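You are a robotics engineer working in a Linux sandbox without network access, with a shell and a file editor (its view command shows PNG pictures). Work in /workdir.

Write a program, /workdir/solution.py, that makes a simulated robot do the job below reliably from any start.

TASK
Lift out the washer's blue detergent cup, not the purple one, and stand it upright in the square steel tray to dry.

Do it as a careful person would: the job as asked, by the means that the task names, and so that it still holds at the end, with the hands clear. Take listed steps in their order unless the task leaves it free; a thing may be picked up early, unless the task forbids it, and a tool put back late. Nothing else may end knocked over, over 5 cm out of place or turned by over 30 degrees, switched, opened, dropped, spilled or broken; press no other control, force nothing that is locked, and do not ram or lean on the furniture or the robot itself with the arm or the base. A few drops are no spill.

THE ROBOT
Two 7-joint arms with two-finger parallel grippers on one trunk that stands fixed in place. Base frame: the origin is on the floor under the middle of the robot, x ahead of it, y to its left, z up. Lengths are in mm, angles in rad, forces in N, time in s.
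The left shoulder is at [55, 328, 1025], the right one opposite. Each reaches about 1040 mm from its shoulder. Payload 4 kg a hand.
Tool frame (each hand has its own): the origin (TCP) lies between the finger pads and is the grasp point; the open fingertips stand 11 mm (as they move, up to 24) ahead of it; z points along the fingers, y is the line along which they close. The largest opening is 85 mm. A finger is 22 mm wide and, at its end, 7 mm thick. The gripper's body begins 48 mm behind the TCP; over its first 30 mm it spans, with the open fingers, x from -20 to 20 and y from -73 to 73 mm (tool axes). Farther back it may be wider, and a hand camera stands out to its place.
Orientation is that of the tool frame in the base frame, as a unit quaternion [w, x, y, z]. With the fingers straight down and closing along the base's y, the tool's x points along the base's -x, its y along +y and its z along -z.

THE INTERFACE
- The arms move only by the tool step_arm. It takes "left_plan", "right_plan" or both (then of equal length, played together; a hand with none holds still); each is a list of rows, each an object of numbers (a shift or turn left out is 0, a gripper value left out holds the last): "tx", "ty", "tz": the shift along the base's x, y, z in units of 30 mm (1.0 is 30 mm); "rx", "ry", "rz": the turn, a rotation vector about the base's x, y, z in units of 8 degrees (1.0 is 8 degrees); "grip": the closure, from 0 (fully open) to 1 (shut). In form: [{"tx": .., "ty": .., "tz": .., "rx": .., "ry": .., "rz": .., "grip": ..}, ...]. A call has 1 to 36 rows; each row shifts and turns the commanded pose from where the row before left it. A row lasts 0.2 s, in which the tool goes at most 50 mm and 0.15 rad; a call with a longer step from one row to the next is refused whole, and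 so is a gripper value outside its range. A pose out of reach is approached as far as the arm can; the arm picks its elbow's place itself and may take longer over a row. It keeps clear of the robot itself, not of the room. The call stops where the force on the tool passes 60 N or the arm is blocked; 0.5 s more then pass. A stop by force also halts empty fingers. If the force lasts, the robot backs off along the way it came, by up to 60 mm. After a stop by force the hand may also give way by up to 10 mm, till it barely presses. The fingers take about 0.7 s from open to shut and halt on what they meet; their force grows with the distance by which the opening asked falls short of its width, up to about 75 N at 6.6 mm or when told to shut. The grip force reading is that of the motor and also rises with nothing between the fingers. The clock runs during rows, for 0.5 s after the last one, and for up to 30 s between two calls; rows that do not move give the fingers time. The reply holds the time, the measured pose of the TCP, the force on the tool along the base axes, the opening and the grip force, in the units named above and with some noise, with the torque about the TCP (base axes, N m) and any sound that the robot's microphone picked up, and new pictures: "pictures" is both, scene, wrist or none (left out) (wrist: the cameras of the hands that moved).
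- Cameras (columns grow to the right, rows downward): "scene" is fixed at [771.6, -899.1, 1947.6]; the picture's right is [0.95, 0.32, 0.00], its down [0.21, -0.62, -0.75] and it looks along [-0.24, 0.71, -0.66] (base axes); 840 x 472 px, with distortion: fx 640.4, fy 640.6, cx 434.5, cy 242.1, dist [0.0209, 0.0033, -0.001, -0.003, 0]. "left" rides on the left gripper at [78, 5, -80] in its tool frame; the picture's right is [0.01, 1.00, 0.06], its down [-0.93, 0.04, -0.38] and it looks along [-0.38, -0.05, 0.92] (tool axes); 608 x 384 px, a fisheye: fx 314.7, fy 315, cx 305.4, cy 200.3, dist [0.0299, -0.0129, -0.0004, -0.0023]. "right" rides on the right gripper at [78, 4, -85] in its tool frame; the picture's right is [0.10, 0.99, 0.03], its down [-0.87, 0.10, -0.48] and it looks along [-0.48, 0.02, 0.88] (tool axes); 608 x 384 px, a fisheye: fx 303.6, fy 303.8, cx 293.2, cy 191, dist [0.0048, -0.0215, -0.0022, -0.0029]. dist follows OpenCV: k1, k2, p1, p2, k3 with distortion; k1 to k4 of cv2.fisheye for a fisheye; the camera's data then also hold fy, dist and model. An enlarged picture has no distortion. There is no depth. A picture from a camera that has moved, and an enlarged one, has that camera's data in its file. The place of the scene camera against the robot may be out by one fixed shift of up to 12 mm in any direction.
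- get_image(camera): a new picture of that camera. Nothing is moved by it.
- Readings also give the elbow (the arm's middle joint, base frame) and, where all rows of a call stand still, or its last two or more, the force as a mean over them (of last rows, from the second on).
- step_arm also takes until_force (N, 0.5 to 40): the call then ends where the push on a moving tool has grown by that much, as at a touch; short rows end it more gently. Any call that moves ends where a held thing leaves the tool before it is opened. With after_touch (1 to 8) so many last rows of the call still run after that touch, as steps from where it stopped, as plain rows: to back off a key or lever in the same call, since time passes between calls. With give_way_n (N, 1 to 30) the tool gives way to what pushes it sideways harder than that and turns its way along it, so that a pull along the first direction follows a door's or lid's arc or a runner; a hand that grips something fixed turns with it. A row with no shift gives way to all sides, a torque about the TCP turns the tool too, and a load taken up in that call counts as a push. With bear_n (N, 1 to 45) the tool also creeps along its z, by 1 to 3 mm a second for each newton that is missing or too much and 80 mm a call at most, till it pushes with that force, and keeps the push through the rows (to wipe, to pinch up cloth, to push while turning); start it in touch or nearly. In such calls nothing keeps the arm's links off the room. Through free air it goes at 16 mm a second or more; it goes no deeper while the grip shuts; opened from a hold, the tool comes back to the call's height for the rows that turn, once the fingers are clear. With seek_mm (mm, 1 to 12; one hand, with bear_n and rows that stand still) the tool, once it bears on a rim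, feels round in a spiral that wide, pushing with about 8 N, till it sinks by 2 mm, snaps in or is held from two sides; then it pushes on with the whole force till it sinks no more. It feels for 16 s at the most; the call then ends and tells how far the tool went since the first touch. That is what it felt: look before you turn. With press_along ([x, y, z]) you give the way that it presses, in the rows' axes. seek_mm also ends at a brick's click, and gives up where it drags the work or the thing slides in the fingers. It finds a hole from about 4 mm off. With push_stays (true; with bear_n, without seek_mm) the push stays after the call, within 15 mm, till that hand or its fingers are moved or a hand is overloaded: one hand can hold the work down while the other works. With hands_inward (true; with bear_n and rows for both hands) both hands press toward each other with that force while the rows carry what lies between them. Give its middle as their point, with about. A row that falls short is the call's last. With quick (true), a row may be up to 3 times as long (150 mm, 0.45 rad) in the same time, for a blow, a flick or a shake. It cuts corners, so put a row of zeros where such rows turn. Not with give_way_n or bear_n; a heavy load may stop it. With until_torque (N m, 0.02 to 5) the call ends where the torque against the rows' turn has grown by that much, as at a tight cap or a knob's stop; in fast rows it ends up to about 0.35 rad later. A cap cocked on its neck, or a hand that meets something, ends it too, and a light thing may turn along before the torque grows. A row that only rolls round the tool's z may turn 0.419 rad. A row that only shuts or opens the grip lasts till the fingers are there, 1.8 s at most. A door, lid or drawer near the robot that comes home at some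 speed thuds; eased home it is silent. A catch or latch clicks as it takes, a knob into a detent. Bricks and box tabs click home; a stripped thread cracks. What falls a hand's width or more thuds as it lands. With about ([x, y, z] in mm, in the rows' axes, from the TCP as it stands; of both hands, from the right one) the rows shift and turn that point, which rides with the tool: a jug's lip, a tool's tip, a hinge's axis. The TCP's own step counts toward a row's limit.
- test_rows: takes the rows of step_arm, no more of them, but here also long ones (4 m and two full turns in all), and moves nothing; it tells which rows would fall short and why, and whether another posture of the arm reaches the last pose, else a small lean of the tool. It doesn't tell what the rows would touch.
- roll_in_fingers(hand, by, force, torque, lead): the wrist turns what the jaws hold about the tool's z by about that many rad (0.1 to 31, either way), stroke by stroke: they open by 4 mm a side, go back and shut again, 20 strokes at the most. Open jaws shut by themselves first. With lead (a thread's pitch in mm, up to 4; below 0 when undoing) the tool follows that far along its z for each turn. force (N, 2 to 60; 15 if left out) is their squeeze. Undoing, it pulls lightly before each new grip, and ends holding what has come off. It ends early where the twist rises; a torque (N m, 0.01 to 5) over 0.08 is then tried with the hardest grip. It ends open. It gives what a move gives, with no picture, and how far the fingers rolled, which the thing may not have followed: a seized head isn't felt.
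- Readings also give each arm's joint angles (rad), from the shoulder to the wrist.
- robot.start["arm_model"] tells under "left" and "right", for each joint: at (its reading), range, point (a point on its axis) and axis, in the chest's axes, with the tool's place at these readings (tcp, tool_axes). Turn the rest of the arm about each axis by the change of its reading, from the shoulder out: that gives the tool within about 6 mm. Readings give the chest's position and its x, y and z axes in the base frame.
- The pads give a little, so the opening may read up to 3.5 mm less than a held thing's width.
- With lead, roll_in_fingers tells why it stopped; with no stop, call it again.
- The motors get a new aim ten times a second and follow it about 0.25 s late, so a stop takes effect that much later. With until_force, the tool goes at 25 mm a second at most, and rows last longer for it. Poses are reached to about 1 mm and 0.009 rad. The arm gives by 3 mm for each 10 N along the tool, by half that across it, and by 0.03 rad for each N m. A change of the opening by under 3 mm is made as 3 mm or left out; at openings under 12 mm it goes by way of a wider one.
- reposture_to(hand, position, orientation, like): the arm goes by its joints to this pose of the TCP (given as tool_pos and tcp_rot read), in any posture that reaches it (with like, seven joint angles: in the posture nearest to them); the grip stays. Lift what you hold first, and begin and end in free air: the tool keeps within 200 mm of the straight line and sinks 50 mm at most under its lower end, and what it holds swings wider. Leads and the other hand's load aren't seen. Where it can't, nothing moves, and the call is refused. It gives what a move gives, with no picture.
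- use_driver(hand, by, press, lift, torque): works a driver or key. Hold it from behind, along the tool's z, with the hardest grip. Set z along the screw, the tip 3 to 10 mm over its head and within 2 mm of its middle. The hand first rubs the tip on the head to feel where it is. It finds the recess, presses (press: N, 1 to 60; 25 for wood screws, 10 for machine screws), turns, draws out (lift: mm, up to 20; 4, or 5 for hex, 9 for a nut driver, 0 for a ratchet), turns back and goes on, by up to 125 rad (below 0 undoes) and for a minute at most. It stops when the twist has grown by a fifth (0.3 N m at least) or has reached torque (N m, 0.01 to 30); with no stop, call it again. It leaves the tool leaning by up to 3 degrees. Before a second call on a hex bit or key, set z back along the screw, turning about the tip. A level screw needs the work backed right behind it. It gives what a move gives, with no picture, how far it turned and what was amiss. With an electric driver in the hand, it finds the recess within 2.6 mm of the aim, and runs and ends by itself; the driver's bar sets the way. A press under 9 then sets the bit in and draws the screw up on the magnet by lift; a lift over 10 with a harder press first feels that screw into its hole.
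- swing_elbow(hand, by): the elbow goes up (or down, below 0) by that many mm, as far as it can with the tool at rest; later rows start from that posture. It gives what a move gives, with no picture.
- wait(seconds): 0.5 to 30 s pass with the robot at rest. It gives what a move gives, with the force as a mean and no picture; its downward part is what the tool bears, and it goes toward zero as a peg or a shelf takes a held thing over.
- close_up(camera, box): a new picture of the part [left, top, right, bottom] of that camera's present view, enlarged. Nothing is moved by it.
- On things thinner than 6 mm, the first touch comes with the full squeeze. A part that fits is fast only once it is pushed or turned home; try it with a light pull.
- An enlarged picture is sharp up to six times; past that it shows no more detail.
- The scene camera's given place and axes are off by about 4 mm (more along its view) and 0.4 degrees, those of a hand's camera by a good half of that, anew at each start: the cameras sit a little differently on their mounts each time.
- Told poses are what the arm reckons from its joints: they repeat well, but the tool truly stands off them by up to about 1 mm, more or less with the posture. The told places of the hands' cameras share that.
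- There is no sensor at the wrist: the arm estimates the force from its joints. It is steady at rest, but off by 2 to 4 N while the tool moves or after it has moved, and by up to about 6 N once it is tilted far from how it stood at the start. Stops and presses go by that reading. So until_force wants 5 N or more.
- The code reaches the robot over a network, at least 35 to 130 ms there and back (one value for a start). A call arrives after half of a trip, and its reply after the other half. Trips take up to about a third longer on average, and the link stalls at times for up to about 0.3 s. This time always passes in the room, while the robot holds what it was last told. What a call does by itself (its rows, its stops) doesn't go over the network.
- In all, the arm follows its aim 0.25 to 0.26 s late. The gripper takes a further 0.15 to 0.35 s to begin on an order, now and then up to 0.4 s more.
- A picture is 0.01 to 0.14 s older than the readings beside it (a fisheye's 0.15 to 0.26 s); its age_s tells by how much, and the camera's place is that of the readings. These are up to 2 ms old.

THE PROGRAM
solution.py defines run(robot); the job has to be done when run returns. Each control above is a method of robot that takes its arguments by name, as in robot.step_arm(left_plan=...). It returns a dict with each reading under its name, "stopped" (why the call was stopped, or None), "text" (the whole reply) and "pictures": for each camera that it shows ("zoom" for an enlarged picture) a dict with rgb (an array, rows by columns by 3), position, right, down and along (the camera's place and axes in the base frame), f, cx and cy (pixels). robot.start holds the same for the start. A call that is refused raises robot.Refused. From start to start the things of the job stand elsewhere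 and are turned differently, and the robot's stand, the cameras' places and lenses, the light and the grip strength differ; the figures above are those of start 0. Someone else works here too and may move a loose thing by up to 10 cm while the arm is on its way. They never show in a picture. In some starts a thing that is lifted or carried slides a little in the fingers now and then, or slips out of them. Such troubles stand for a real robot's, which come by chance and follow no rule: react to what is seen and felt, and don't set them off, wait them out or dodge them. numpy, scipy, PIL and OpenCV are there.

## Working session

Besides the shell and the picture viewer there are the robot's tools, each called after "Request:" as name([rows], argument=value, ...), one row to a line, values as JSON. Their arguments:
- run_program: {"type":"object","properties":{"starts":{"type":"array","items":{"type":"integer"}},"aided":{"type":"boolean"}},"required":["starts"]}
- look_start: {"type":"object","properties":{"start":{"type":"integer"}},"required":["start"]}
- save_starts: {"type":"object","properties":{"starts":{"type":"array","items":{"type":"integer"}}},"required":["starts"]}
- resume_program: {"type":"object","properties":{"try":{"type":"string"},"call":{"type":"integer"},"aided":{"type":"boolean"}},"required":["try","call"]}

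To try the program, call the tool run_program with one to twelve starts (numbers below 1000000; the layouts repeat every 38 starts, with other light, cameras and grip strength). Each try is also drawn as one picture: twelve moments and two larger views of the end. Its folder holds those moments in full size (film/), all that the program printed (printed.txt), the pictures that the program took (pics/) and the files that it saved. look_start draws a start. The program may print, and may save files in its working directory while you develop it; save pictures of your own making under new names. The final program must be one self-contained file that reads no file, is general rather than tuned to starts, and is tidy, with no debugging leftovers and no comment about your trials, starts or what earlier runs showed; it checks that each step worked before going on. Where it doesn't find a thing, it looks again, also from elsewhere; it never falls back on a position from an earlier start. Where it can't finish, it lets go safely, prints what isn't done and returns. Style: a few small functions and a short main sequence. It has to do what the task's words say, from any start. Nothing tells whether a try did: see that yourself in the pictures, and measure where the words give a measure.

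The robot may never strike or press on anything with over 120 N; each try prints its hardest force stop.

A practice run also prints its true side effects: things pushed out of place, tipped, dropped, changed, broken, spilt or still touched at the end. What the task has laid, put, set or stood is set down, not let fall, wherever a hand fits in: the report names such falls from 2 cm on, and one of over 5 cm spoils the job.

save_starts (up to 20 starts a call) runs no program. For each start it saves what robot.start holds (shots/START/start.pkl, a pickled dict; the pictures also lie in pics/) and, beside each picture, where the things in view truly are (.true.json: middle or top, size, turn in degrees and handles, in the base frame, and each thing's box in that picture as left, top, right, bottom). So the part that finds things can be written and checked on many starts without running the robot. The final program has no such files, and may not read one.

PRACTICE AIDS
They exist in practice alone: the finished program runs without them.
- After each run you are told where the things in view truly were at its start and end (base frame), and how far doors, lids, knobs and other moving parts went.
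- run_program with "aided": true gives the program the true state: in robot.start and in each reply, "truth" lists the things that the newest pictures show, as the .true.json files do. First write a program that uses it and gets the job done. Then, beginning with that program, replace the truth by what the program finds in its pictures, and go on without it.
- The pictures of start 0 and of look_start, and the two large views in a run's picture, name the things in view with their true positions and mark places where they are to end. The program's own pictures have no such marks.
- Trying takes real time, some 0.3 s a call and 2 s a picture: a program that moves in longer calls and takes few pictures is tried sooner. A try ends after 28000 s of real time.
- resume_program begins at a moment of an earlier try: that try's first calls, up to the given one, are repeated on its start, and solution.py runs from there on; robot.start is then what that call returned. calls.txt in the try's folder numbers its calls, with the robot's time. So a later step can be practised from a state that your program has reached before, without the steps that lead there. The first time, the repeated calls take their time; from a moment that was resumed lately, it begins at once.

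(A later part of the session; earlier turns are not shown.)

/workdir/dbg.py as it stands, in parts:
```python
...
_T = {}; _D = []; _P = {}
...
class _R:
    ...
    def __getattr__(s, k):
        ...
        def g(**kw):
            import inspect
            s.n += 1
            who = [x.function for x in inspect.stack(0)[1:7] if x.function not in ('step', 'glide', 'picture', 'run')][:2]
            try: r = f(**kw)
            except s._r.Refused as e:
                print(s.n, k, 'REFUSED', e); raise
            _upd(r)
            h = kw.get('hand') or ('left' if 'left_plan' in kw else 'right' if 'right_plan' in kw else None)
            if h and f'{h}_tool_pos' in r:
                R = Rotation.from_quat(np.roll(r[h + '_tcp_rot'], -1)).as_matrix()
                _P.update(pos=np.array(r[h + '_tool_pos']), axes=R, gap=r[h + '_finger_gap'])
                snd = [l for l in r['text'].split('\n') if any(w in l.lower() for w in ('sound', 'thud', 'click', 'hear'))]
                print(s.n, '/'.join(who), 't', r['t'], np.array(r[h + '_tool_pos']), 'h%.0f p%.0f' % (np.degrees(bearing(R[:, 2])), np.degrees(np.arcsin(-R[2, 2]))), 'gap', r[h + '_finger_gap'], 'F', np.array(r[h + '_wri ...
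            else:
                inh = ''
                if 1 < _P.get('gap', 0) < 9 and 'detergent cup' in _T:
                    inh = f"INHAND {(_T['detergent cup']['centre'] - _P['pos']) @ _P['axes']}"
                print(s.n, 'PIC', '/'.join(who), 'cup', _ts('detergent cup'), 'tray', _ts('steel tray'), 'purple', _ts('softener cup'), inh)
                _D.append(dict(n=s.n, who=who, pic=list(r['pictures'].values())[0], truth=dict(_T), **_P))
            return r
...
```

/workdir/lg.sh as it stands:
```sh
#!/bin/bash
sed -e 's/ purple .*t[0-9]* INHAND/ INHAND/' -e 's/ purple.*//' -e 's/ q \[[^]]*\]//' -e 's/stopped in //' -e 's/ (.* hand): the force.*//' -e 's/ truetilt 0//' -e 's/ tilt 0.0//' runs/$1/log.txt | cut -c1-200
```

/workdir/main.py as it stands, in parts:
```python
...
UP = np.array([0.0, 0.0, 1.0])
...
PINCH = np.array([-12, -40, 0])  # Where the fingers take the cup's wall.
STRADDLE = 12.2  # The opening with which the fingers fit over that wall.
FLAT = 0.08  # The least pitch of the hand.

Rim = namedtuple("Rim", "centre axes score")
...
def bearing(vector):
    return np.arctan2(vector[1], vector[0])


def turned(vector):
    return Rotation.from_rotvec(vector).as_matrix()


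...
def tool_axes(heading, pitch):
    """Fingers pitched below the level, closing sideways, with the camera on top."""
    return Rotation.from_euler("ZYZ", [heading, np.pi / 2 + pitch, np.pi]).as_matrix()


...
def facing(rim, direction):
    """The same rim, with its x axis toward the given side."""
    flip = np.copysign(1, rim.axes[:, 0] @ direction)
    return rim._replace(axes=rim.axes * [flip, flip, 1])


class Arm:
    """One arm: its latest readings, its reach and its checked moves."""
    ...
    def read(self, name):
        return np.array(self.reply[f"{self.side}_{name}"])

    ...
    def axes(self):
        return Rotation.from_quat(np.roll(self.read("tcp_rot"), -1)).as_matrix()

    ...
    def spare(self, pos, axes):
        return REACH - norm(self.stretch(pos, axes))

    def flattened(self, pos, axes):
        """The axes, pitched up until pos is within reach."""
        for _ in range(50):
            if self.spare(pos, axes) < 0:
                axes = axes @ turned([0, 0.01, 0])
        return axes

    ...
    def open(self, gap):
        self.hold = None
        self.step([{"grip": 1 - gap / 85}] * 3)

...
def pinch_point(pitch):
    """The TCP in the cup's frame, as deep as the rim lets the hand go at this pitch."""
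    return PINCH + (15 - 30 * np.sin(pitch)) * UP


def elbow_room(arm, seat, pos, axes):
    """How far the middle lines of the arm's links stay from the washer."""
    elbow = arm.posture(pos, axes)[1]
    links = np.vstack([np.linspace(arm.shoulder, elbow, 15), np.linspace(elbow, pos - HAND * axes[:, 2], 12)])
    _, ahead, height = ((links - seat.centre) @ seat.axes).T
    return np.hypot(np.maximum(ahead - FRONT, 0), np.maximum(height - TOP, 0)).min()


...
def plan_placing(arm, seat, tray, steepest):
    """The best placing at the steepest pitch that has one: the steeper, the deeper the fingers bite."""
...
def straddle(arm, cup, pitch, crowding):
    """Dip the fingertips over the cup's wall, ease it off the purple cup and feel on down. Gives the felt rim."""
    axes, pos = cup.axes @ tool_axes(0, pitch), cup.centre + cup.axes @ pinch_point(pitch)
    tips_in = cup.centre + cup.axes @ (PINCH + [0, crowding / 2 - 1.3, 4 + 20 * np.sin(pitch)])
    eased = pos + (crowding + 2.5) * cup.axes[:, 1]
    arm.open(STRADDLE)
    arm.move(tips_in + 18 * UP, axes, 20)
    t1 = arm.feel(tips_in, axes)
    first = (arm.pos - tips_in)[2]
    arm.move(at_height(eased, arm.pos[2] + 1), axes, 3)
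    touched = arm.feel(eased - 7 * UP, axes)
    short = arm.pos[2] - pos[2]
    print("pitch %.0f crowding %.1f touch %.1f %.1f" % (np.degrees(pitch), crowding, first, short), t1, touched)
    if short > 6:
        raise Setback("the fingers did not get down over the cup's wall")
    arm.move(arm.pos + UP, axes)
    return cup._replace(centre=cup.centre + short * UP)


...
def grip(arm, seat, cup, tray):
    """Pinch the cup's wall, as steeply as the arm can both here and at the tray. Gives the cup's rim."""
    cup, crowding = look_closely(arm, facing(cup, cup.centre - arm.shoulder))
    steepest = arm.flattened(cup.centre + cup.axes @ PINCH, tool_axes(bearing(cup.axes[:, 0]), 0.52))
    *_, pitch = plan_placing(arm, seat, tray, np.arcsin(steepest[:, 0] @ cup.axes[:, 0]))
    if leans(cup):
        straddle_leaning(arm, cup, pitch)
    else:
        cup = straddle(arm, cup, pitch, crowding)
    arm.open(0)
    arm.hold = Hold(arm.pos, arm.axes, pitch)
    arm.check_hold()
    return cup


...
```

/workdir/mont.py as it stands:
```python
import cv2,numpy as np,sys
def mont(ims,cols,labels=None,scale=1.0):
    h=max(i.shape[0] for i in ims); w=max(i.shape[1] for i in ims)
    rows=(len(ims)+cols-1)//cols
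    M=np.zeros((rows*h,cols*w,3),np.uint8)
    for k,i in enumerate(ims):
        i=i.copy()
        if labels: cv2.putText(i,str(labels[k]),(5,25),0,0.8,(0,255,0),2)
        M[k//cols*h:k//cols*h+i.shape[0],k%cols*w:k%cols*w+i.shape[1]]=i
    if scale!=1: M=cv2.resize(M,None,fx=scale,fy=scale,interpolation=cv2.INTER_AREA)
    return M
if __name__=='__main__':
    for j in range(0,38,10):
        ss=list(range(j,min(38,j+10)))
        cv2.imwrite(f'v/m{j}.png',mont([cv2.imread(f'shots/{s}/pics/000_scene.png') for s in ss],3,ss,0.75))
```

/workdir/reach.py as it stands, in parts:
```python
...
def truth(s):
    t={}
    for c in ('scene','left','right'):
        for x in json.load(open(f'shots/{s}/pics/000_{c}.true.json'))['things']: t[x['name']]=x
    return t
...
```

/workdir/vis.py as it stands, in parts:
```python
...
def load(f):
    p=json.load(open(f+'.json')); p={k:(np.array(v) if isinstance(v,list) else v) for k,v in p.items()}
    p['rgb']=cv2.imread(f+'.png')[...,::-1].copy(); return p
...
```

Request:
run_program(starts=[29,57,42,87], aided=true)

```text
start 29: the program ran to its end; ended at 117 s after 57 calls; force stops 0; side effects: none; picture: runs/019_start29/film.png
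truly, at the start (base frame, mm): detergent cup middle [765.0, 260.0, 1235.0], turned -128.0 degrees; steel tray middle [865.0, -32.0, 1333.0], turned -134.0 degrees; dryer water drawer middle [471.0, -388.0, 1235.0], slid to 0.0 (shut 0.0, open 215.0); washer program dial middle [570.0, -156.0, 1251.0], turned to 0.0 degrees (shut 0.0, open 280.0); dryer door middle [284.0, -529.0, 886.0], turned to 0.0 degrees (shut 0.0, open 105.0); washer dispenser drawer middle [742.0, 279.0, 1235.0], slid to 197.8 (shut 0.0, open 215.0)
truly, at the end (base frame, mm): detergent cup middle [865.0, -31.0, 1347.0], turned -167.0 degrees; steel tray middle [865.0, -32.0, 1333.0], turned -134.0 degrees; washer program dial middle [570.0, -156.0, 1251.0], turned to 0.0 degrees (shut 0.0, open 280.0); dryer water drawer middle [471.0, -388.0, 1235.0], slid to 0.0 (shut 0.0, open 215.0); washer start button middle [659.0, -52.0, 1222.0], slid to -0.0 (shut 0.0, open 2.0); washer signal button middle [693.0, -7.0, 1222.0], slid to -0.0 (shut 0.0, open 2.0); washer dispenser drawer middle [742.0, 279.0, 1235.0], slid to 197.8 (shut 0.0, open 215.0); washer spin speed button middle [720.0, 27.0, 1222.0], slid to -0.0 (shut 0.0, open 2.0); washer temperature button middle [747.0, 61.0, 1222.0], slid to -0.0 (shut 0.0, open 2.0)
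truly, parts that move: dryer water drawer slides from 0 (shut) to 215 (open) mm: 0 at the start, 0 to 0 on the way, 0 at the end; washer program dial turns from 0 (shut) to 280 (open) degrees: 0 at the start, 0 to 0 on the way, 0 at the end; dryer door turns from 0 (shut) to 105 (open) degrees: 0 at the start, 0 to 0 on the way, 0 at the end; washer dispenser drawer slides from 0 (shut) to 215 (open) mm: 197.8 at the start, 197.8 to 197.8 on the way, 197.8 at the end; washer temperature button slides from 0 (shut) to 2 (open) mm: -0 at the start, -0 to -0 on the way, -0 at the end; washer power button slides from 0 (shut) to 2 (open) mm: -0 at the start, -0 to -0 on the way, -0 at the end; washer door turns from 0 (shut) to 105 (open) degrees: 0 at the start, 0 to 0 on the way, 0 at the end; washer signal button slides from 0 (shut) to 2 (open) mm: -0 at the start, -0 to -0 on the way, -0 at the end
pitch 19 crowding 0.5 touch 2.5 1.2 True True
practice drop 84 12
Trying again: practice
leaning pitch 14 roll 38 short 0.9 False
set down 8.2 True
The blue cup stands in the tray.

start 57: the program ran to its end; ended at 111 s after 57 calls; force stops 0; side effects: none; picture: runs/019_start57/film.png
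truly, at the start (base frame, mm): detergent cup middle [543.0, 118.0, 1240.0], turned -94.0 degrees; steel tray middle [775.0, -126.0, 1337.0], turned -122.0 degrees; washer dispenser drawer middle [513.0, 106.0, 1240.0], slid to 201.5 (shut 0.0, open 215.0); softener cup middle [645.0, 111.0, 1240.0], turned -94.0 degrees; light switch middle [603.0, 653.0, 1184.0], turned to 25.0 degrees (shut -25.0, open 25.0); washer door middle [644.0, -131.0, 891.0], turned to 0.0 degrees (shut 0.0, open 105.0); exhaust fan switch middle [649.0, 650.0, 1176.0], turned to -25.0 degrees (shut -25.0, open 25.0)
truly, at the end (base frame, mm): detergent cup middle [774.0, -130.0, 1352.0], turned -172.0 degrees; steel tray middle [774.0, -126.0, 1337.0], turned -122.0 degrees; washer dispenser drawer middle [513.0, 106.0, 1240.0], slid to 201.1 (shut 0.0, open 215.0); washer start button middle [633.0, -215.0, 1227.0], slid to -0.0 (shut 0.0, open 2.0); washer signal button middle [637.0, -158.0, 1227.0], slid to -0.0 (shut 0.0, open 2.0); washer spin speed button middle [639.0, -115.0, 1227.0], slid to -0.0 (shut 0.0, open 2.0); washer temperature button middle [643.0, -72.0, 1227.0], slid to -0.0 (shut 0.0, open 2.0); washer power button middle [647.0, -25.0, 1227.0], slid to -0.0 (shut 0.0, open 2.0); softener cup middle [645.0, 111.0, 1240.0], turned -94.0 degrees; light switch middle [603.0, 653.0, 1184.0], turned to 25.0 degrees (shut -25.0, open 25.0); exhaust fan switch middle [649.0, 650.0, 1176.0], turned to -25.0 degrees (shut -25.0, open 25.0)
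truly, parts that move: washer dispenser drawer slides from 0 (shut) to 215 (open) mm: 201.5 at the start, 201.1 to 201.5 on the way, 201.1 at the end; light switch turns from -25 (shut) to 25 (open) degrees: 25 at the start, 25 to 25 on the way, 25 at the end; washer door turns from 0 (shut) to 105 (open) degrees: 0 at the start, 0 to 0 on the way, 0 at the end; exhaust fan switch turns from -25 (shut) to 25 (open) degrees: -25 at the start, -25 to -25 on the way, -25 at the end; washer start button slides from 0 (shut) to 2 (open) mm: -0 at the start, -0 to -0 on the way, -0 at the end; washer signal button slides from 0 (shut) to 2 (open) mm: -0 at the start, -0 to -0 on the way, -0 at the end; washer spin speed button slides from 0 (shut) to 2 (open) mm: -0 at the start, -0 to -0 on the way, -0 at the end; washer program dial turns from 0 (shut) to 280 (open) degrees: 0 at the start, 0 to 0 on the way, 0 at the end
pitch 30 crowding 0.0 touch 0.6 1.9 False True
practice drop 79 11
Trying again: practice
leaning pitch 30 roll 39 short -0.8 False
set down 5.8 True
The blue cup stands in the tray.

start 42: the program ran to its end; ended at 108 s after 57 calls; force stops 0; side effects: none; picture: runs/019_start42/film.png
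truly, at the start (base frame, mm): detergent cup middle [744.0, 126.0, 1240.0], turned -137.0 degrees; steel tray middle [907.0, -323.0, 1337.0], turned -27.0 degrees; washer program dial middle [501.0, -274.0, 1256.0], turned to 0.0 degrees (shut 0.0, open 280.0); dryer water drawer middle [370.0, -489.0, 1240.0], slid to 0.0 (shut 0.0, open 215.0); washer start button middle [604.0, -184.0, 1227.0], slid to -0.0 (shut 0.0, open 2.0); washer signal button middle [645.0, -144.0, 1227.0], slid to -0.0 (shut 0.0, open 2.0); washer spin speed button middle [676.0, -114.0, 1227.0], slid to -0.0 (shut 0.0, open 2.0); washer temperature button middle [708.0, -85.0, 1227.0], slid to -0.0 (shut 0.0, open 2.0); washer door middle [669.0, -129.0, 891.0], turned to 0.0 degrees (shut 0.0, open 105.0); washer dispenser drawer middle [722.0, 144.0, 1240.0], slid to 215.0 (shut 0.0, open 215.0); washer power button middle [742.0, -53.0, 1227.0], slid to -0.0 (shut 0.0, open 2.0)
truly, at the end (base frame, mm): detergent cup middle [881.0, -342.0, 1352.0], turned 168.0 degrees; steel tray middle [907.0, -323.0, 1337.0], turned -27.0 degrees; washer program dial middle [501.0, -274.0, 1256.0], turned to 0.0 degrees (shut 0.0, open 280.0); washer start button middle [604.0, -184.0, 1227.0], slid to -0.0 (shut 0.0, open 2.0); dryer water drawer middle [370.0, -489.0, 1240.0], slid to 0.0 (shut 0.0, open 215.0); washer spin speed button middle [676.0, -114.0, 1227.0], slid to -0.0 (shut 0.0, open 2.0); washer temperature button middle [708.0, -85.0, 1227.0], slid to -0.0 (shut 0.0, open 2.0); washer dispenser drawer middle [722.0, 144.0, 1240.0], slid to 214.8 (shut 0.0, open 215.0); washer power button middle [742.0, -53.0, 1227.0], slid to -0.0 (shut 0.0, open 2.0)
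truly, parts that move: washer program dial turns from 0 (shut) to 280 (open) degrees: 0 at the start, 0 to 0 on the way, 0 at the end; dryer water drawer slides from 0 (shut) to 215 (open) mm: 0 at the start, 0 to 0 on the way, 0 at the end; washer start button slides from 0 (shut) to 2 (open) mm: -0 at the start, -0 to -0 on the way, -0 at the end; washer signal button slides from 0 (shut) to 2 (open) mm: -0 at the start, -0 to -0 on the way, -0 at the end; washer spin speed button slides from 0 (shut) to 2 (open) mm: -0 at the start, -0 to -0 on the way, -0 at the end; washer temperature button slides from 0 (shut) to 2 (open) mm: -0 at the start, -0 to -0 on the way, -0 at the end; washer door turns from 0 (shut) to 105 (open) degrees: 0 at the start, 0 to 0 on the way, 0 at the end; washer dispenser drawer slides from 0 (shut) to 215 (open) mm: 215 at the start, 214.8 to 215 on the way, 214.8 at the end
pitch 26 crowding 0.0 touch -1.2 -0.5 False True
practice drop 76 7
Trying again: practice
leaning pitch 24 roll 37 short 1.1 False
set down 0.7 True
The blue cup stands in the tray.

start 87: the program ran to its end; ended at 173 s after 80 calls; force stops 0; side effects: washer soap cup tipped; washer soap cup was dropped, not set down; detergent cup was let fall 13 cm into its place; picture: runs/019_start87/film.png
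truly, at the start (base frame, mm): detergent cup middle [665.0, -398.0, 1240.0], turned -177.0 degrees; steel tray middle [613.0, -649.0, 1338.0], turned -57.0 degrees; washer power button middle [549.0, -511.0, 1227.0], slid to -0.0 (shut 0.0, open 2.0); washer program dial middle [222.0, -521.0, 1256.0], turned to 0.0 degrees (shut 0.0, open 280.0); washer door middle [444.0, -521.0, 891.0], turned to 0.0 degrees (shut 0.0, open 105.0); washer dispenser drawer middle [664.0, -368.0, 1240.0], slid to 195.7 (shut 0.0, open 215.0); softener cup middle [670.0, -500.0, 1240.0], turned -177.0 degrees
truly, at the end (base frame, mm): detergent cup middle [678.0, -395.0, 1247.0], turned -172.0 degrees; steel tray middle [613.0, -649.0, 1338.0], turned -57.0 degrees; washer program dial middle [222.0, -521.0, 1256.0], turned to 0.0 degrees (shut 0.0, open 280.0); washer signal button middle [416.0, -517.0, 1227.0], slid to -0.0 (shut 0.0, open 2.0); washer power button middle [549.0, -511.0, 1227.0], slid to -0.0 (shut 0.0, open 2.0)
truly, parts that move: washer power button slides from 0 (shut) to 2 (open) mm: -0 at the start, -0 to -0 on the way, -0 at the end; washer program dial turns from 0 (shut) to 280 (open) degrees: 0 at the start, 0 to 0 on the way, 0 at the end; washer door turns from 0 (shut) to 105 (open) degrees: 0 at the start, 0 to 0 on the way, 0 at the end; washer dispenser drawer slides from 0 (shut) to 215 (open) mm: 195.7 at the start, 195.7 to 196 on the way, 196 at the end; washer temperature button slides from 0 (shut) to 2 (open) mm: -0 at the start, -0 to -0 on the way, -0 at the end; washer start button slides from 0 (shut) to 2 (open) mm: -0 at the start, -0 to -0 on the way, -0 at the end; washer signal button slides from 0 (shut) to 2 (open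) mm: -0 at the start, -0 to -0 on the way, -0 at the end; washer spin speed button slides from 0 (shut) to 2 (open) mm: -0 at the start, -0 to -0 on the way, -0 at the end
pitch 30 crowding 0.8 touch 0.0 0.3 False True
practice drop 80 11
Trying again: practice
leaning pitch 31 roll 36 short -0.8 False
Trying again: the cup is not between the fingers
pitch 30 crowding 0.0 touch -0.3 -0.8 False True
Trying again: stopped in row 7 (right hand): the held thing left the tool; the commanded pose is now the measured one
Not done: the blue cup does not stand in the tray with the hand clear, since the blue cup is not to be seen.
```

```bash
cd /workdir && ./lg.sh 019_start87 | grep -v "  fit" | sed -n 36,72p; ./lg.sh 019_start87 | grep -A10 "^6[0-9] PIC" | head -60;  grep -h "INHAND" runs/019*/log.txt | sed -e 's/ tray.*INHAND/ INHAND/'
cat > pics.py <<'E'
import pickle,sys,numpy as np
from mont import mont
from PIL import Image
run,lo,hi=sys.argv[1],int(sys.argv[2]),int(sys.argv[3])
D=[d for d in pickle.load(open(f'runs/{run}/data.pkl','rb')) if lo<=d['n']<=hi]
Image.fromarray(mont([d['pic']['rgb'] for d in D],2,[d['n'] for d in D],1.0)).save(f'v/{run}_{lo}.png')
E
python3 pics.py 019_start87 60 68
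```

```text
32 call/move t 71.5 [ 586.3 -407.7 1348.2] h3 p24 gap 85.1 F [0.8 0.5 1.5] 
33 PIC look/look_closely cup [ 668. -401. 1256.] y-177 t35 tray [ 613. -649. 1338.] y-57 t0
34 call/open t 73.8 [ 586.2 -407.7 1348.1] h3 p24 gap 48.3 F [0.8 0.4 1.4] 
35 call/move t 75.3 [ 659.9 -432.5 1343.5] h3 p30 gap 48.3 F [ 1.7 -0.1  0.5] 
36 call/feel t 79.5 [ 660.  -432.6 1307.2] h3 p30 gap 48.3 F [-1.   0.6  0.9] 
leaning pitch 31 roll 36 short -0.8 False
37 call/open t 81.5 [ 659.6 -432.5 1307.1] h3 p30 gap 0.0 F [-0.6  0.6  2.2] 
Trying again: the cup is not between the fingers
38 call/move t 82.9 [ 659.4 -432.7 1362. ] h3 p30 gap 0.0 F [0.  2.1 0.8] 
39 call/move t 84.1 [ 660.3 -431.7 1401.5] h3 p30 gap 0.0 F [0.9 0.6 1. ] 
40 call/move t 85.7 [ 659.7 -433.3 1470.1] h3 p30 gap 0.0 F [1.4 0.4 1.1] 
41 call/open t 87.7 [ 659.5 -432.8 1471. ] h3 p29 gap 85.1 F [0.  0.7 1.2] 
42 call/move t 90.8 [ 503.  -377.5 1468.9] h-6 p24 gap 85.1 F [ 1.6  0.  -0.4] 
43 PIC look/find cup [ 666. -399. 1240.] y-179 t0 tray [ 613. -649. 1338.] y-57 t0
44 call/move t 93.5 [ 527.7 -427.4 1469.8] h4 p24 gap 85.1 F [1.3 1.5 1.2] 
45 PIC look/look_closely cup [ 666. -399. 1240.] y-179 t0 tray [ 613. -649. 1338.] y-57 t0
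46 call/move t 95.8 [ 583.6 -423.6 1339.6] h4 p24 gap 85.1 F [1.7 0.2 2. ] 
47 PIC look/look_closely cup [ 666. -399. 1240.] y-179 t0 tray [ 613. -649. 1338.] y-57 t0
48 call/open t 98.3 [ 583.5 -423.8 1339.9] h3 p24 gap 12.5 F [1.9 0.6 2. ] 
49 call/move t 100.7 [ 656.6 -441.3 1305.7] h1 p30 gap 12.5 F [-0.2  1.2  1.5] 
50 call/feel t 103.8 [ 657.1 -437.7 1287.6] h1 p29 gap 12.5 F [1.7 0.7 1. ] 
51 call/move t 104.9 [ 655.3 -436.1 1288.9] h1 p30 gap 12.5 F [0.6 0.9 1. ] 
52 call/feel t 107.7 [ 657.1 -436.6 1273.3] h1 p30 gap 12.5 F [ 0.4 -0.2  0.9] STOP row 11
pitch 30 crowding 0.0 touch -0.3 -0.8 False True
53 call/move t 108.5 [ 656.8 -436.1 1273.9] h2 p29 gap 12.5 F [ 0.8 -0.2  1.3] 
54 call/open t 110.1 [ 657.2 -436.1 1275.5] h2 p29 gap 4.2 F [1.7 0.5 4.6] 
55 call/move t 111.5 [ 656.6 -436.1 1329.3] h2 p29 gap 3.4 F [ 0.6 -0.3  1.2] 
56 call/move t 112.7 [ 657.1 -436.4 1370.6] h2 p29 gap 3.0 F [1.2 0.2 0.8] 
57 call/move t 114.6 [ 657.2 -436.9 1461.6] h2 p29 gap 0.0 F [ 1.2 -0.2  1.6] STOP row 7 (right hand): the held thing left the tool; the commanded pose is now the heard: thud
Trying again: row 7 (right hand): the held thing left the tool; the commanded pose is now the measured one
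58 call/move t 115.3 [ 657.2 -436.7 1468.3] h2 p29 gap 0.0 F [0.1 0.3 1.4] 
59 call/open t 117.3 [ 657.3 -436.8 1468. ] h2 p29 gap 85.1 F [0.2 0.1 1.4] 
60 call/move t 120.8 [ 501.8 -379.6 1467.4] h-6 p24 gap 85.1 F [-0.2 -0.3  1.9] 
61 PIC look/find cup [ 678. -395. 1247.] y-172 t87 tray [ 613. -649. 1338.] y-57 t0
62 call/move t 126.8 [ 442.  -334.9 1468.6] h-1 p24 gap 85.1 F [ 1.3 -0.5  0.6] 
63 PIC look/find cup [ 678. -395. 1247.] y-172 t87 tray [ 613. -649. 1338.] y-57 t0
64 call/move t 131.8 [ 518.2 -381.6 1469. ] h-6 p24 gap 85.1 F [-0.3 -0.1  1.3] 
61 PIC look/find cup [ 678. -395. 1247.] y-172 t87 tray [ 613. -649. 1338.] y-57 t0
    fit deter 1 [ 681.3 -391.5 1270.7] yaw 6.4 score 0.16 err [ 2.9  3.8 -9.3] yaw -1.6 truetilt 87
    fit deter 1 [ 595.2 -332.9 1383.5] yaw 7.6 score 0.12 err [-89.1  52.6 103.5] yaw -0.4 truetilt 87
    fit deter 1 [ 693.9 -400.7 1262.8] yaw -176.2 tilt 26.7 score 0.18 err [  9.    8.9 -13.7] yaw -4.2 truetilt 87
    fit deter 1 [ 592.3 -335.9 1404.4] yaw 4.4 tilt 52.7 score 0.26 err [-109.    29.7  137.4] yaw -3.6 truetilt 87
    fit deter 1 [ 599.2 -369.1 1393.3] yaw -0.2 tilt 25.2 score 0.18 err [-95.2  15.7 116.5] yaw -8.2 truetilt 87
    fit deter 1 [ 569.5 -338.6 1398. ] yaw 6.6 tilt 30.9 score 0.14 err [-120.2   28.4  122.7] yaw -1.4 truetilt 87
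    fit deter 1 [ 578.5 -347.8 1389.9] yaw -178.8 tilt 66.1 score 0.19 err [-126.4   56.3  129.5] yaw -6.8 truetilt 87
    fit deter 1 [ 542.  -340.5 1432.8] yaw 2.3 tilt 56.3 score 0.16 err [-168.1   44.8  167.5] yaw -5.7 truetilt 87
62 call/move t 126.8 [ 442.  -334.9 1468.6] h-1 p24 gap 85.1 F [ 1.3 -0.5  0.6] 
63 PIC look/find cup [ 678. -395. 1247.] y-172 t87 tray [ 613. -649. 1338.] y-57 t0
    fit deter 1 [ 683.  -409.9 1270.3] yaw 6.5 score 0.12 err [  5.2 -14.8  -9.7] yaw -1.5 truetilt 87
    fit deter 1 [ 575.7 -319.1 1384.9] yaw 5.7 score 0.13 err [-103.3   74.5  104.9] yaw -2.3 truetilt 87
    fit deter 1 [ 674.1 -393.9 1264.1] yaw 5.7 tilt 33.9 score 0.19 err [ -3.2 -17.3 -10.3] yaw -2.3 truetilt 87
    fit deter 1 [ 571.8 -316.1 1402.9] yaw -3.5 tilt 48.9 score 0.26 err [-126.7   62.   134.3] yaw -11.5 truetilt 87
    fit deter 1 [ 694.9 -399.2 1279. ] yaw 175.8 tilt 36.7 score 0.15 err [2.2 9.1 5.6] yaw -12.2 truetilt 87
    fit deter 1 [ 552.7 -330.9 1398.8] yaw 170.6 tilt 51.9 score 0.19 err [-141.8   83.1  131.4] yaw -17.4 truetilt 87
    fit deter 1 [ 575.9 -353.4 1393.8] yaw 177.4 tilt 21.4 score 0.18 err [-114.7   40.   116. ] yaw -10.6 truetilt 87
    fit deter 1 [ 542.4 -321.  1399.1] yaw 2.3 tilt 31.8 score 0.16 err [-143.5   56.3  124.1] yaw -5.7 truetilt 87
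64 call/move t 131.8 [ 518.2 -381.6 1469. ] h-6 p24 gap 85.1 F [-0.3 -0.1  1.3] 
65 PIC look/find cup [ 678. -395. 1247.] y-172 t87 tray [ 613. -649. 1338.] y-57 t0
    fit deter 1 [ 677.7 -406.9 1273.9] yaw 7.4 score 0.14 err [  1.  -11.9  -6.1] yaw -0.6 truetilt 87
    fit deter 1 [ 603.4 -333.  1383.8] yaw 7.8 score 0.12 err [-80.7  53.8 103.8] yaw -0.2 truetilt 87
    fit deter 1 [ 663.8 -392.  1266.9] yaw 4.1 tilt 15.9 score 0.23 err [-15.6  -7.5 -11.8] yaw -3.9 truetilt 87
    fit deter 1 [ 658.7 -391.  1275.6] yaw 4.1 tilt 22.0 score 0.23 err [-21.5 -10.4  -2. ] yaw -3.9 truetilt 87
    fit deter 1 [ 687.9 -399.3 1273.6] yaw -176.0 tilt 34.4 score 0.19 err [-1.3 11.3 -0.7] yaw -4.0 truetilt 87
    fit deter 1 [ 592.7 -339.1 1409.2] yaw 5.6 tilt 55.7 score 0.26 err [-107.2   24.8  143.6] yaw -2.4 truetilt 87
    fit deter 1 [ 575.2 -340.9 1398.8] yaw 7.0 tilt 35.9 score 0.14 err [-114.2   24.7  125.1] yaw -1.0 truetilt 87
    fit deter 1 [ 681.9 -406.1 1280.7] yaw 6.3 tilt 9.2 score 0.16 err [-0.  -9.2  1.2] yaw -1.7 truetilt 87
66 call/move t 137.0 [ 442.4 -336.8 1467.5] h-2 p24 gap 85.1 F [ 0.9 -0.2 -0.4] 
67 PIC look/find cup [ 678. -395. 1247.] y-172 t87 tray [ 613. -649. 1338.] y-57 t0
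    fit deter 1 [ 684.  -409.3 1272.2] yaw 7.1 score 0.12 err [  6.4 -14.1  -7.8] yaw -0.9 truetilt 87
    fit deter 1 [ 573.4 -319.3 1384.3] yaw 6.0 score 0.12 err [-106.7   72.8  104.3] yaw -2.0 truetilt 87
    fit deter 1 [ 570.2 -318.1 1397.2] yaw -3.0 tilt 52.8 score 0.26 err [-127.4   54.3  130.2] yaw -11.0 truetilt 87
    fit deter 1 [ 665.6 -392.9 1266.8] yaw 7.0 tilt 35.9 score 0.18 err [ -8.1 -17.1  -6.9] yaw -1.0 truetilt 87
    fit deter 1 [ 570.8 -353.4 1393. ] yaw 178.5 tilt 18.3 score 0.18 err [-118.7   37.5  114.6] yaw -9.5 truetilt 87
    fit deter 1 [ 553.7 -333.7 1398. ] yaw 170.8 tilt 56.3 score 0.19 err [-141.    80.8  132.7] yaw -17.2 truetilt 87
    fit deter 1 [ 683.2 -398.5 1282.6] yaw -178.3 tilt 30.4 score 0.16 err [-4.3 10.4  7.1] yaw -6.3 truetilt 87
    fit deter 1 [ 539.8 -321.3 1399.5] yaw 2.7 tilt 33.0 score 0.15 err [-146.7   53.1  124.8] yaw -5.3 truetilt 87
68 call/move t 143.3 [ 323.4 -621.2 1468.3] h-47 p24 gap 85.1 F [-0.5  0.2  0.5] 
69 PIC look/find cup [ 678. -395. 1247.] y-172 t87 tray [ 613. -649. 1338.] y-57 t0
    fit deter 1 [ 611.1 -465.1 1274.6] yaw 4.7 score 0.19 err [  6.1 -96.7  -5.4] yaw -3.3 truetilt 87
    fit deter 1 [ 514.9 -575.5 1383. ] yaw -178.6 score 0.12 err [  21.8 -242.3  103. ] yaw -6.6 truetilt 87
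    fit deter 1 [ 657.4 -463.  1255.6] yaw 6.4 tilt 43.6 score 0.30 err [ 15.4 -51.6 -15.3] yaw -1.6 truetilt 87
    fit deter 1 [ 661.1 -456.5 1248. ] yaw 11.1 tilt 32.1 score 0.27 err [ 20.4 -65.5 -27. ] yaw 3.1 truetilt 87
    fit deter 1 [ 586.2 -471.5 1291.3] yaw 7.8 tilt 18.0 score 0.26 err [ -11.7 -127.9   12.9] yaw -0.2 truetilt 87
    fit deter 1 [ 566.9 -553.7 1352. ] yaw 14.6 tilt 47.5 score 0.24 err [  45.  -213.3   82.7] yaw 6.6 truetilt 87
    fit deter 1 [ 613.9 -466.9 1281.1] yaw 6.0 tilt 26.2 score 0.27 err [ -5.3 -95.2   4.5] yaw -2.0 truetilt 87
    fit deter 1 [ 636.6 -471.3 1278. ] yaw 6.6 tilt 48.9 score 0.30 err [  5.3 -72.    9.3] yaw -1.4 truetilt 87
70 call/move t 149.9 [ 510.2 -430.6 1468.4] h-13 p24 gap 85.1 F [0.4 0.6 2.9] 
71 PIC look/find cup [ 678. -395. 1247.] y-172 t87 tray [ 613. -649. 1338.] y-57 t0
44 PIC look/find cup [ 681.   41. 1418.] y-159 t14 INHAND [-42.5 -37.8  20. ]
43 PIC look/find cup [ 768. -190. 1431.] y-174 t2 INHAND [-27.7 -39.2  26.4]
43 PIC look/find cup [ 609.  -35. 1432.] y-162 t5 INHAND [-25.8 -39.7  28.8]
```

View /workdir/v/019_start87_60.png

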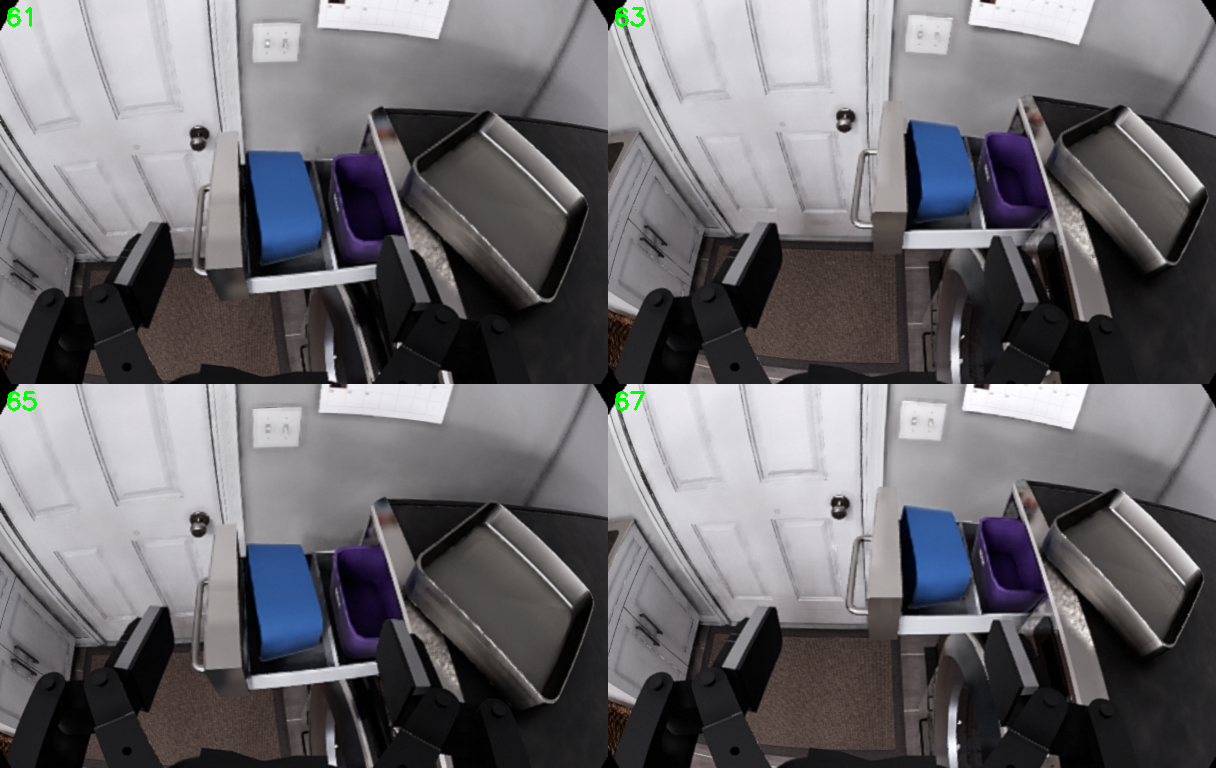

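```bash
cd /workdir && sed -n 1,25p reach.py; cat tab2.py | head -40
```

```text
import json,numpy as np
def truth(s):
    t={}
    for c in ('scene','left','right'):
        for x in json.load(open(f'shots/{s}/pics/000_{c}.true.json'))['things']: t[x['name']]=x
    return t
def maxth(S,p,az,D=725):
    best=None
    for th in range(0,91):
        a=np.radians(th)
        d=az if az is not None else (p-S)[:2]/np.linalg.norm((p-S)[:2])
        w=p-309.5*np.r_[d*np.cos(a),-np.sin(a)]
        if np.linalg.norm(w-S)<D: best=th
    return best
if __name__=='__main__':
  for s in range(38):
    t=truth(s);c=t['detergent cup'];tr=t['steel tray']
    y=np.radians(c['yaw']);u=np.array([np.cos(y),np.sin(y)]);n=np.array([-u[1],u[0]])
    C=np.array(c['centre'][:2]);T=np.array(tr['centre'][:2]);zt=c['foot_top_z'][1];zp=tr['foot_top_z'][0]+70
    R=np.array([60,-330,1025.]);L=np.array([60,330,1025.])
    dr=t.get('washer dispenser drawer',{})
    print(s,'tray uv',np.round([(T-C)@u,(T-C)@n]),'dz',tr['foot_top_z'][0]-zt,'Rsh',np.round([(R[:2]-C)@u,(R[:2]-C)@n]),'Lsh',np.round([(L[:2]-C)@u,(L[:2]-C)@n]),
      'R long',maxth(R,np.r_[C+40*n+10*u,zt],-u),'end',maxth(R,np.r_[C+65*u,zt],n),'place',maxth(R,np.r_[T,zp],None),
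      '| L long',maxth(L,np.r_[C+40*n+10*u,zt],-u),maxth(L,np.r_[C+40*n-10*u,zt],u),'end',maxth(L,np.r_[C+65*u,zt],n),'place',maxth(L,np.r_[T,zp],None),dr.get('now'))
  print([truth(s).get('washer dispenser drawer') for s in (8,19,24)])
from reach import *
import glob
ss=sorted(int(p.split('/')[1]) for p in glob.glob('shots/*'))
rows=[]
for s in ss:
    t=truth(s);c=t['detergent cup'];tr=t['steel tray'];t0=truth(s%38)
    ax=[v['axis'] for k,v in t.items() if k.startswith('washer') and 'button' in k]
    d=t.get('washer dispenser drawer')
    n=-np.array(d['axis']) if d else np.array(ax[0]) if ax else None
    dy=(c['yaw']+90-np.degrees(np.arctan2(n[1],n[0]))+180)%360-180 if n is not None else np.nan
    off=(np.array(c['centre'])-d['centre'])[:2]@np.array([[n[1],n[0]],[-n[0],n[1]]]) if d else [np.nan]*2
    rows.append(np.r_[c['size'],tr['size'],dy,off,d['now'] if d else np.nan,np.array(c['centre'])-t0['detergent cup']['centre'],np.array(tr['centre'])-t0['steel tray']['centre'],tr['yaw']-t0['steel tray']['yaw'],c['foot_top_z'][1]])
np.set_printoptions(precision=1,suppress=True,linewidth=200)
R=np.array(rows);print(np.nanmin(R,0));print(np.nanmax(R,0));print(np.nanstd(R,0));print(R[:,6])
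```

```bash
cd /workdir && cat > t7.py <<'E'
import pickle,numpy as np,types,time
from main import *
from reach import truth
for s in range(38):
    t=truth(s);c=t['detergent cup'];tr=t['steel tray']
    robot=types.SimpleNamespace(start=pickle.load(open(f'shots/{s}/start.pkl','rb')))
    seat=Rim(np.array(c['centre'])+33*UP,turned(np.radians(c['yaw'])*UP),1); seat=facing(seat,np.cross(UP,seat.centre))
    tray=Rim(np.array(tr['centre'])+22.5*UP,turned(np.radians(tr['yaw'])*UP),1)
    right,left=Arm(robot,'right'),Arm(robot,'left')
    arm = right if right.spare(seat.centre + seat.axes @ PINCH, seat.axes @ tool_axes(0, 0.2)) > -20 else left
    cup=facing(seat,seat.centre-arm.shoulder)
    ps=[p for p in np.arange(0.1,1.4,0.01) if arm.spare(cup.centre+cup.axes@pinch_point(p),cup.axes@tool_axes(0,p))>0]
    t0=time.time()
    pos,h,p=plan_placing(arm,seat,tray,1.3)
    print(s,arm.side[0],'grip %.0f place %.0f  -> %.0f'%(np.degrees(max(ps)),np.degrees(p),np.degrees(min(p,max(ps)))),'room at grip %.0f'%elbow_room(arm,seat,cup.centre+cup.axes@PINCH,cup.axes@tool_axes(0,min(p,max(ps)))),'t %.1f'%(time.time()-t0))
E
python3 t7.py
```

```text
0 r grip 43 place 58  -> 43 room at grip 177 t 0.2
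1 r grip 27 place 28  -> 27 room at grip 140 t 0.4
2 r grip 27 place 42  -> 27 room at grip 140 t 0.3
3 r grip 49 place 42  -> 42 room at grip 185 t 0.3
4 r grip 38 place 24  -> 24 room at grip 132 t 0.5
5 r grip 18 place 34  -> 18 room at grip 114 t 0.4
6 r grip 42 place 30  -> 30 room at grip 152 t 0.4
7 r grip 36 place 36  -> 36 room at grip 164 t 0.4
8 r grip 33 place 40  -> 33 room at grip 152 t 0.3
9 r grip 29 place 48  -> 29 room at grip 146 t 0.2
10 r grip 21 place 30  -> 21 room at grip 122 t 0.4
11 r grip 69 place 52  -> 52 room at grip 210 t 0.2
12 r grip 27 place 22  -> 22 room at grip 126 t 0.5
13 r grip 33 place 28  -> 28 room at grip 145 t 0.5
14 r grip 29 place 30  -> 29 room at grip 146 t 0.4
15 r grip 34 place 30  -> 30 room at grip 152 t 0.4
16 r grip 34 place 16  -> 16 room at grip 110 t 1.3
17 r grip 41 place 48  -> 41 room at grip 165 t 0.3
18 r grip 32 place 34  -> 32 room at grip 153 t 0.4
19 r grip 47 place 38  -> 38 room at grip 181 t 0.4
20 r grip 29 place 40  -> 29 room at grip 143 t 0.3
21 r grip 36 place 42  -> 36 room at grip 162 t 0.3
22 r grip 36 place 36  -> 36 room at grip 173 t 0.4
23 l grip 80 place 40  -> 40 room at grip 188 t 0.3
24 r grip 44 place 26  -> 26 room at grip 138 t 0.5
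25 r grip 42 place 44  -> 42 room at grip 166 t 0.3
26 r grip 35 place 32  -> 32 room at grip 159 t 0.4
27 r grip 37 place 32  -> 32 room at grip 156 t 0.4
28 l grip 73 place 28  -> 28 room at grip 145 t 0.4
29 r grip 19 place 24  -> 19 room at grip 116 t 0.5
30 r grip 38 place 62  -> 38 room at grip 164 t 0.1
31 r grip 37 place 42  -> 37 room at grip 164 t 0.3
32 r grip 36 place 20  -> 20 room at grip 120 t 0.5
33 r grip 21 place 22  -> 21 room at grip 122 t 0.5
34 r grip 68 place 46  -> 46 room at grip 208 t 0.3
35 r grip 69 place 44  -> 44 room at grip 201 t 0.3
36 r grip 37 place 32  -> 32 room at grip 158 t 0.4
37 r grip 20 place 20  -> 20 room at grip 119 t 0.5
```

```bash
cd /workdir && python3 - <<'E'
s=open('main.py').read()
def rep(a,b):
    global s
    assert s.count(a)==1,(s.count(a),a)
    s=s.replace(a,b)
rep('FLAT = 0.08  # The least pitch of the hand.','FLAT, STEEP = 0.08, 0.8  # The range of the hand\'s pitch.')
rep('for _ in range(50):','for _ in range(80):')
rep('tool_axes(bearing(cup.axes[:, 0]), 0.52)','tool_axes(bearing(cup.axes[:, 0]), STEEP)')
rep('4 + 20 * np.sin(pitch)])','20 * np.sin(pitch) + 11 * np.cos(pitch) - 6])')
open('main.py','w').write(s)
s=open('dbg.py').read()
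rep("not in ('step', 'glide', 'picture', 'run')][:2]","not in ('step', 'glide', 'picture', 'run', 'call')][:2]")
rep("stack(0)[1:7]","stack(0)[1:8]")
rep("""'STOP ' + r['stopped'][:90] if r['stopped'] else '', *snd)""","""'STOP ' + r['stopped'][:90] if r['stopped'] else '', *snd,
                      f"INH {(_T['detergent cup']['centre'] - _P['pos']) @ R} t{_T['detergent cup']['tilt']}" if 1 < _P['gap'] < 9 and 'detergent cup' in _T else '')""")
open('dbg.py','w').write(s)
E
cat main.py dbg.py > solution.py; python3 -c "import solution"
```

```text
(no output)
```

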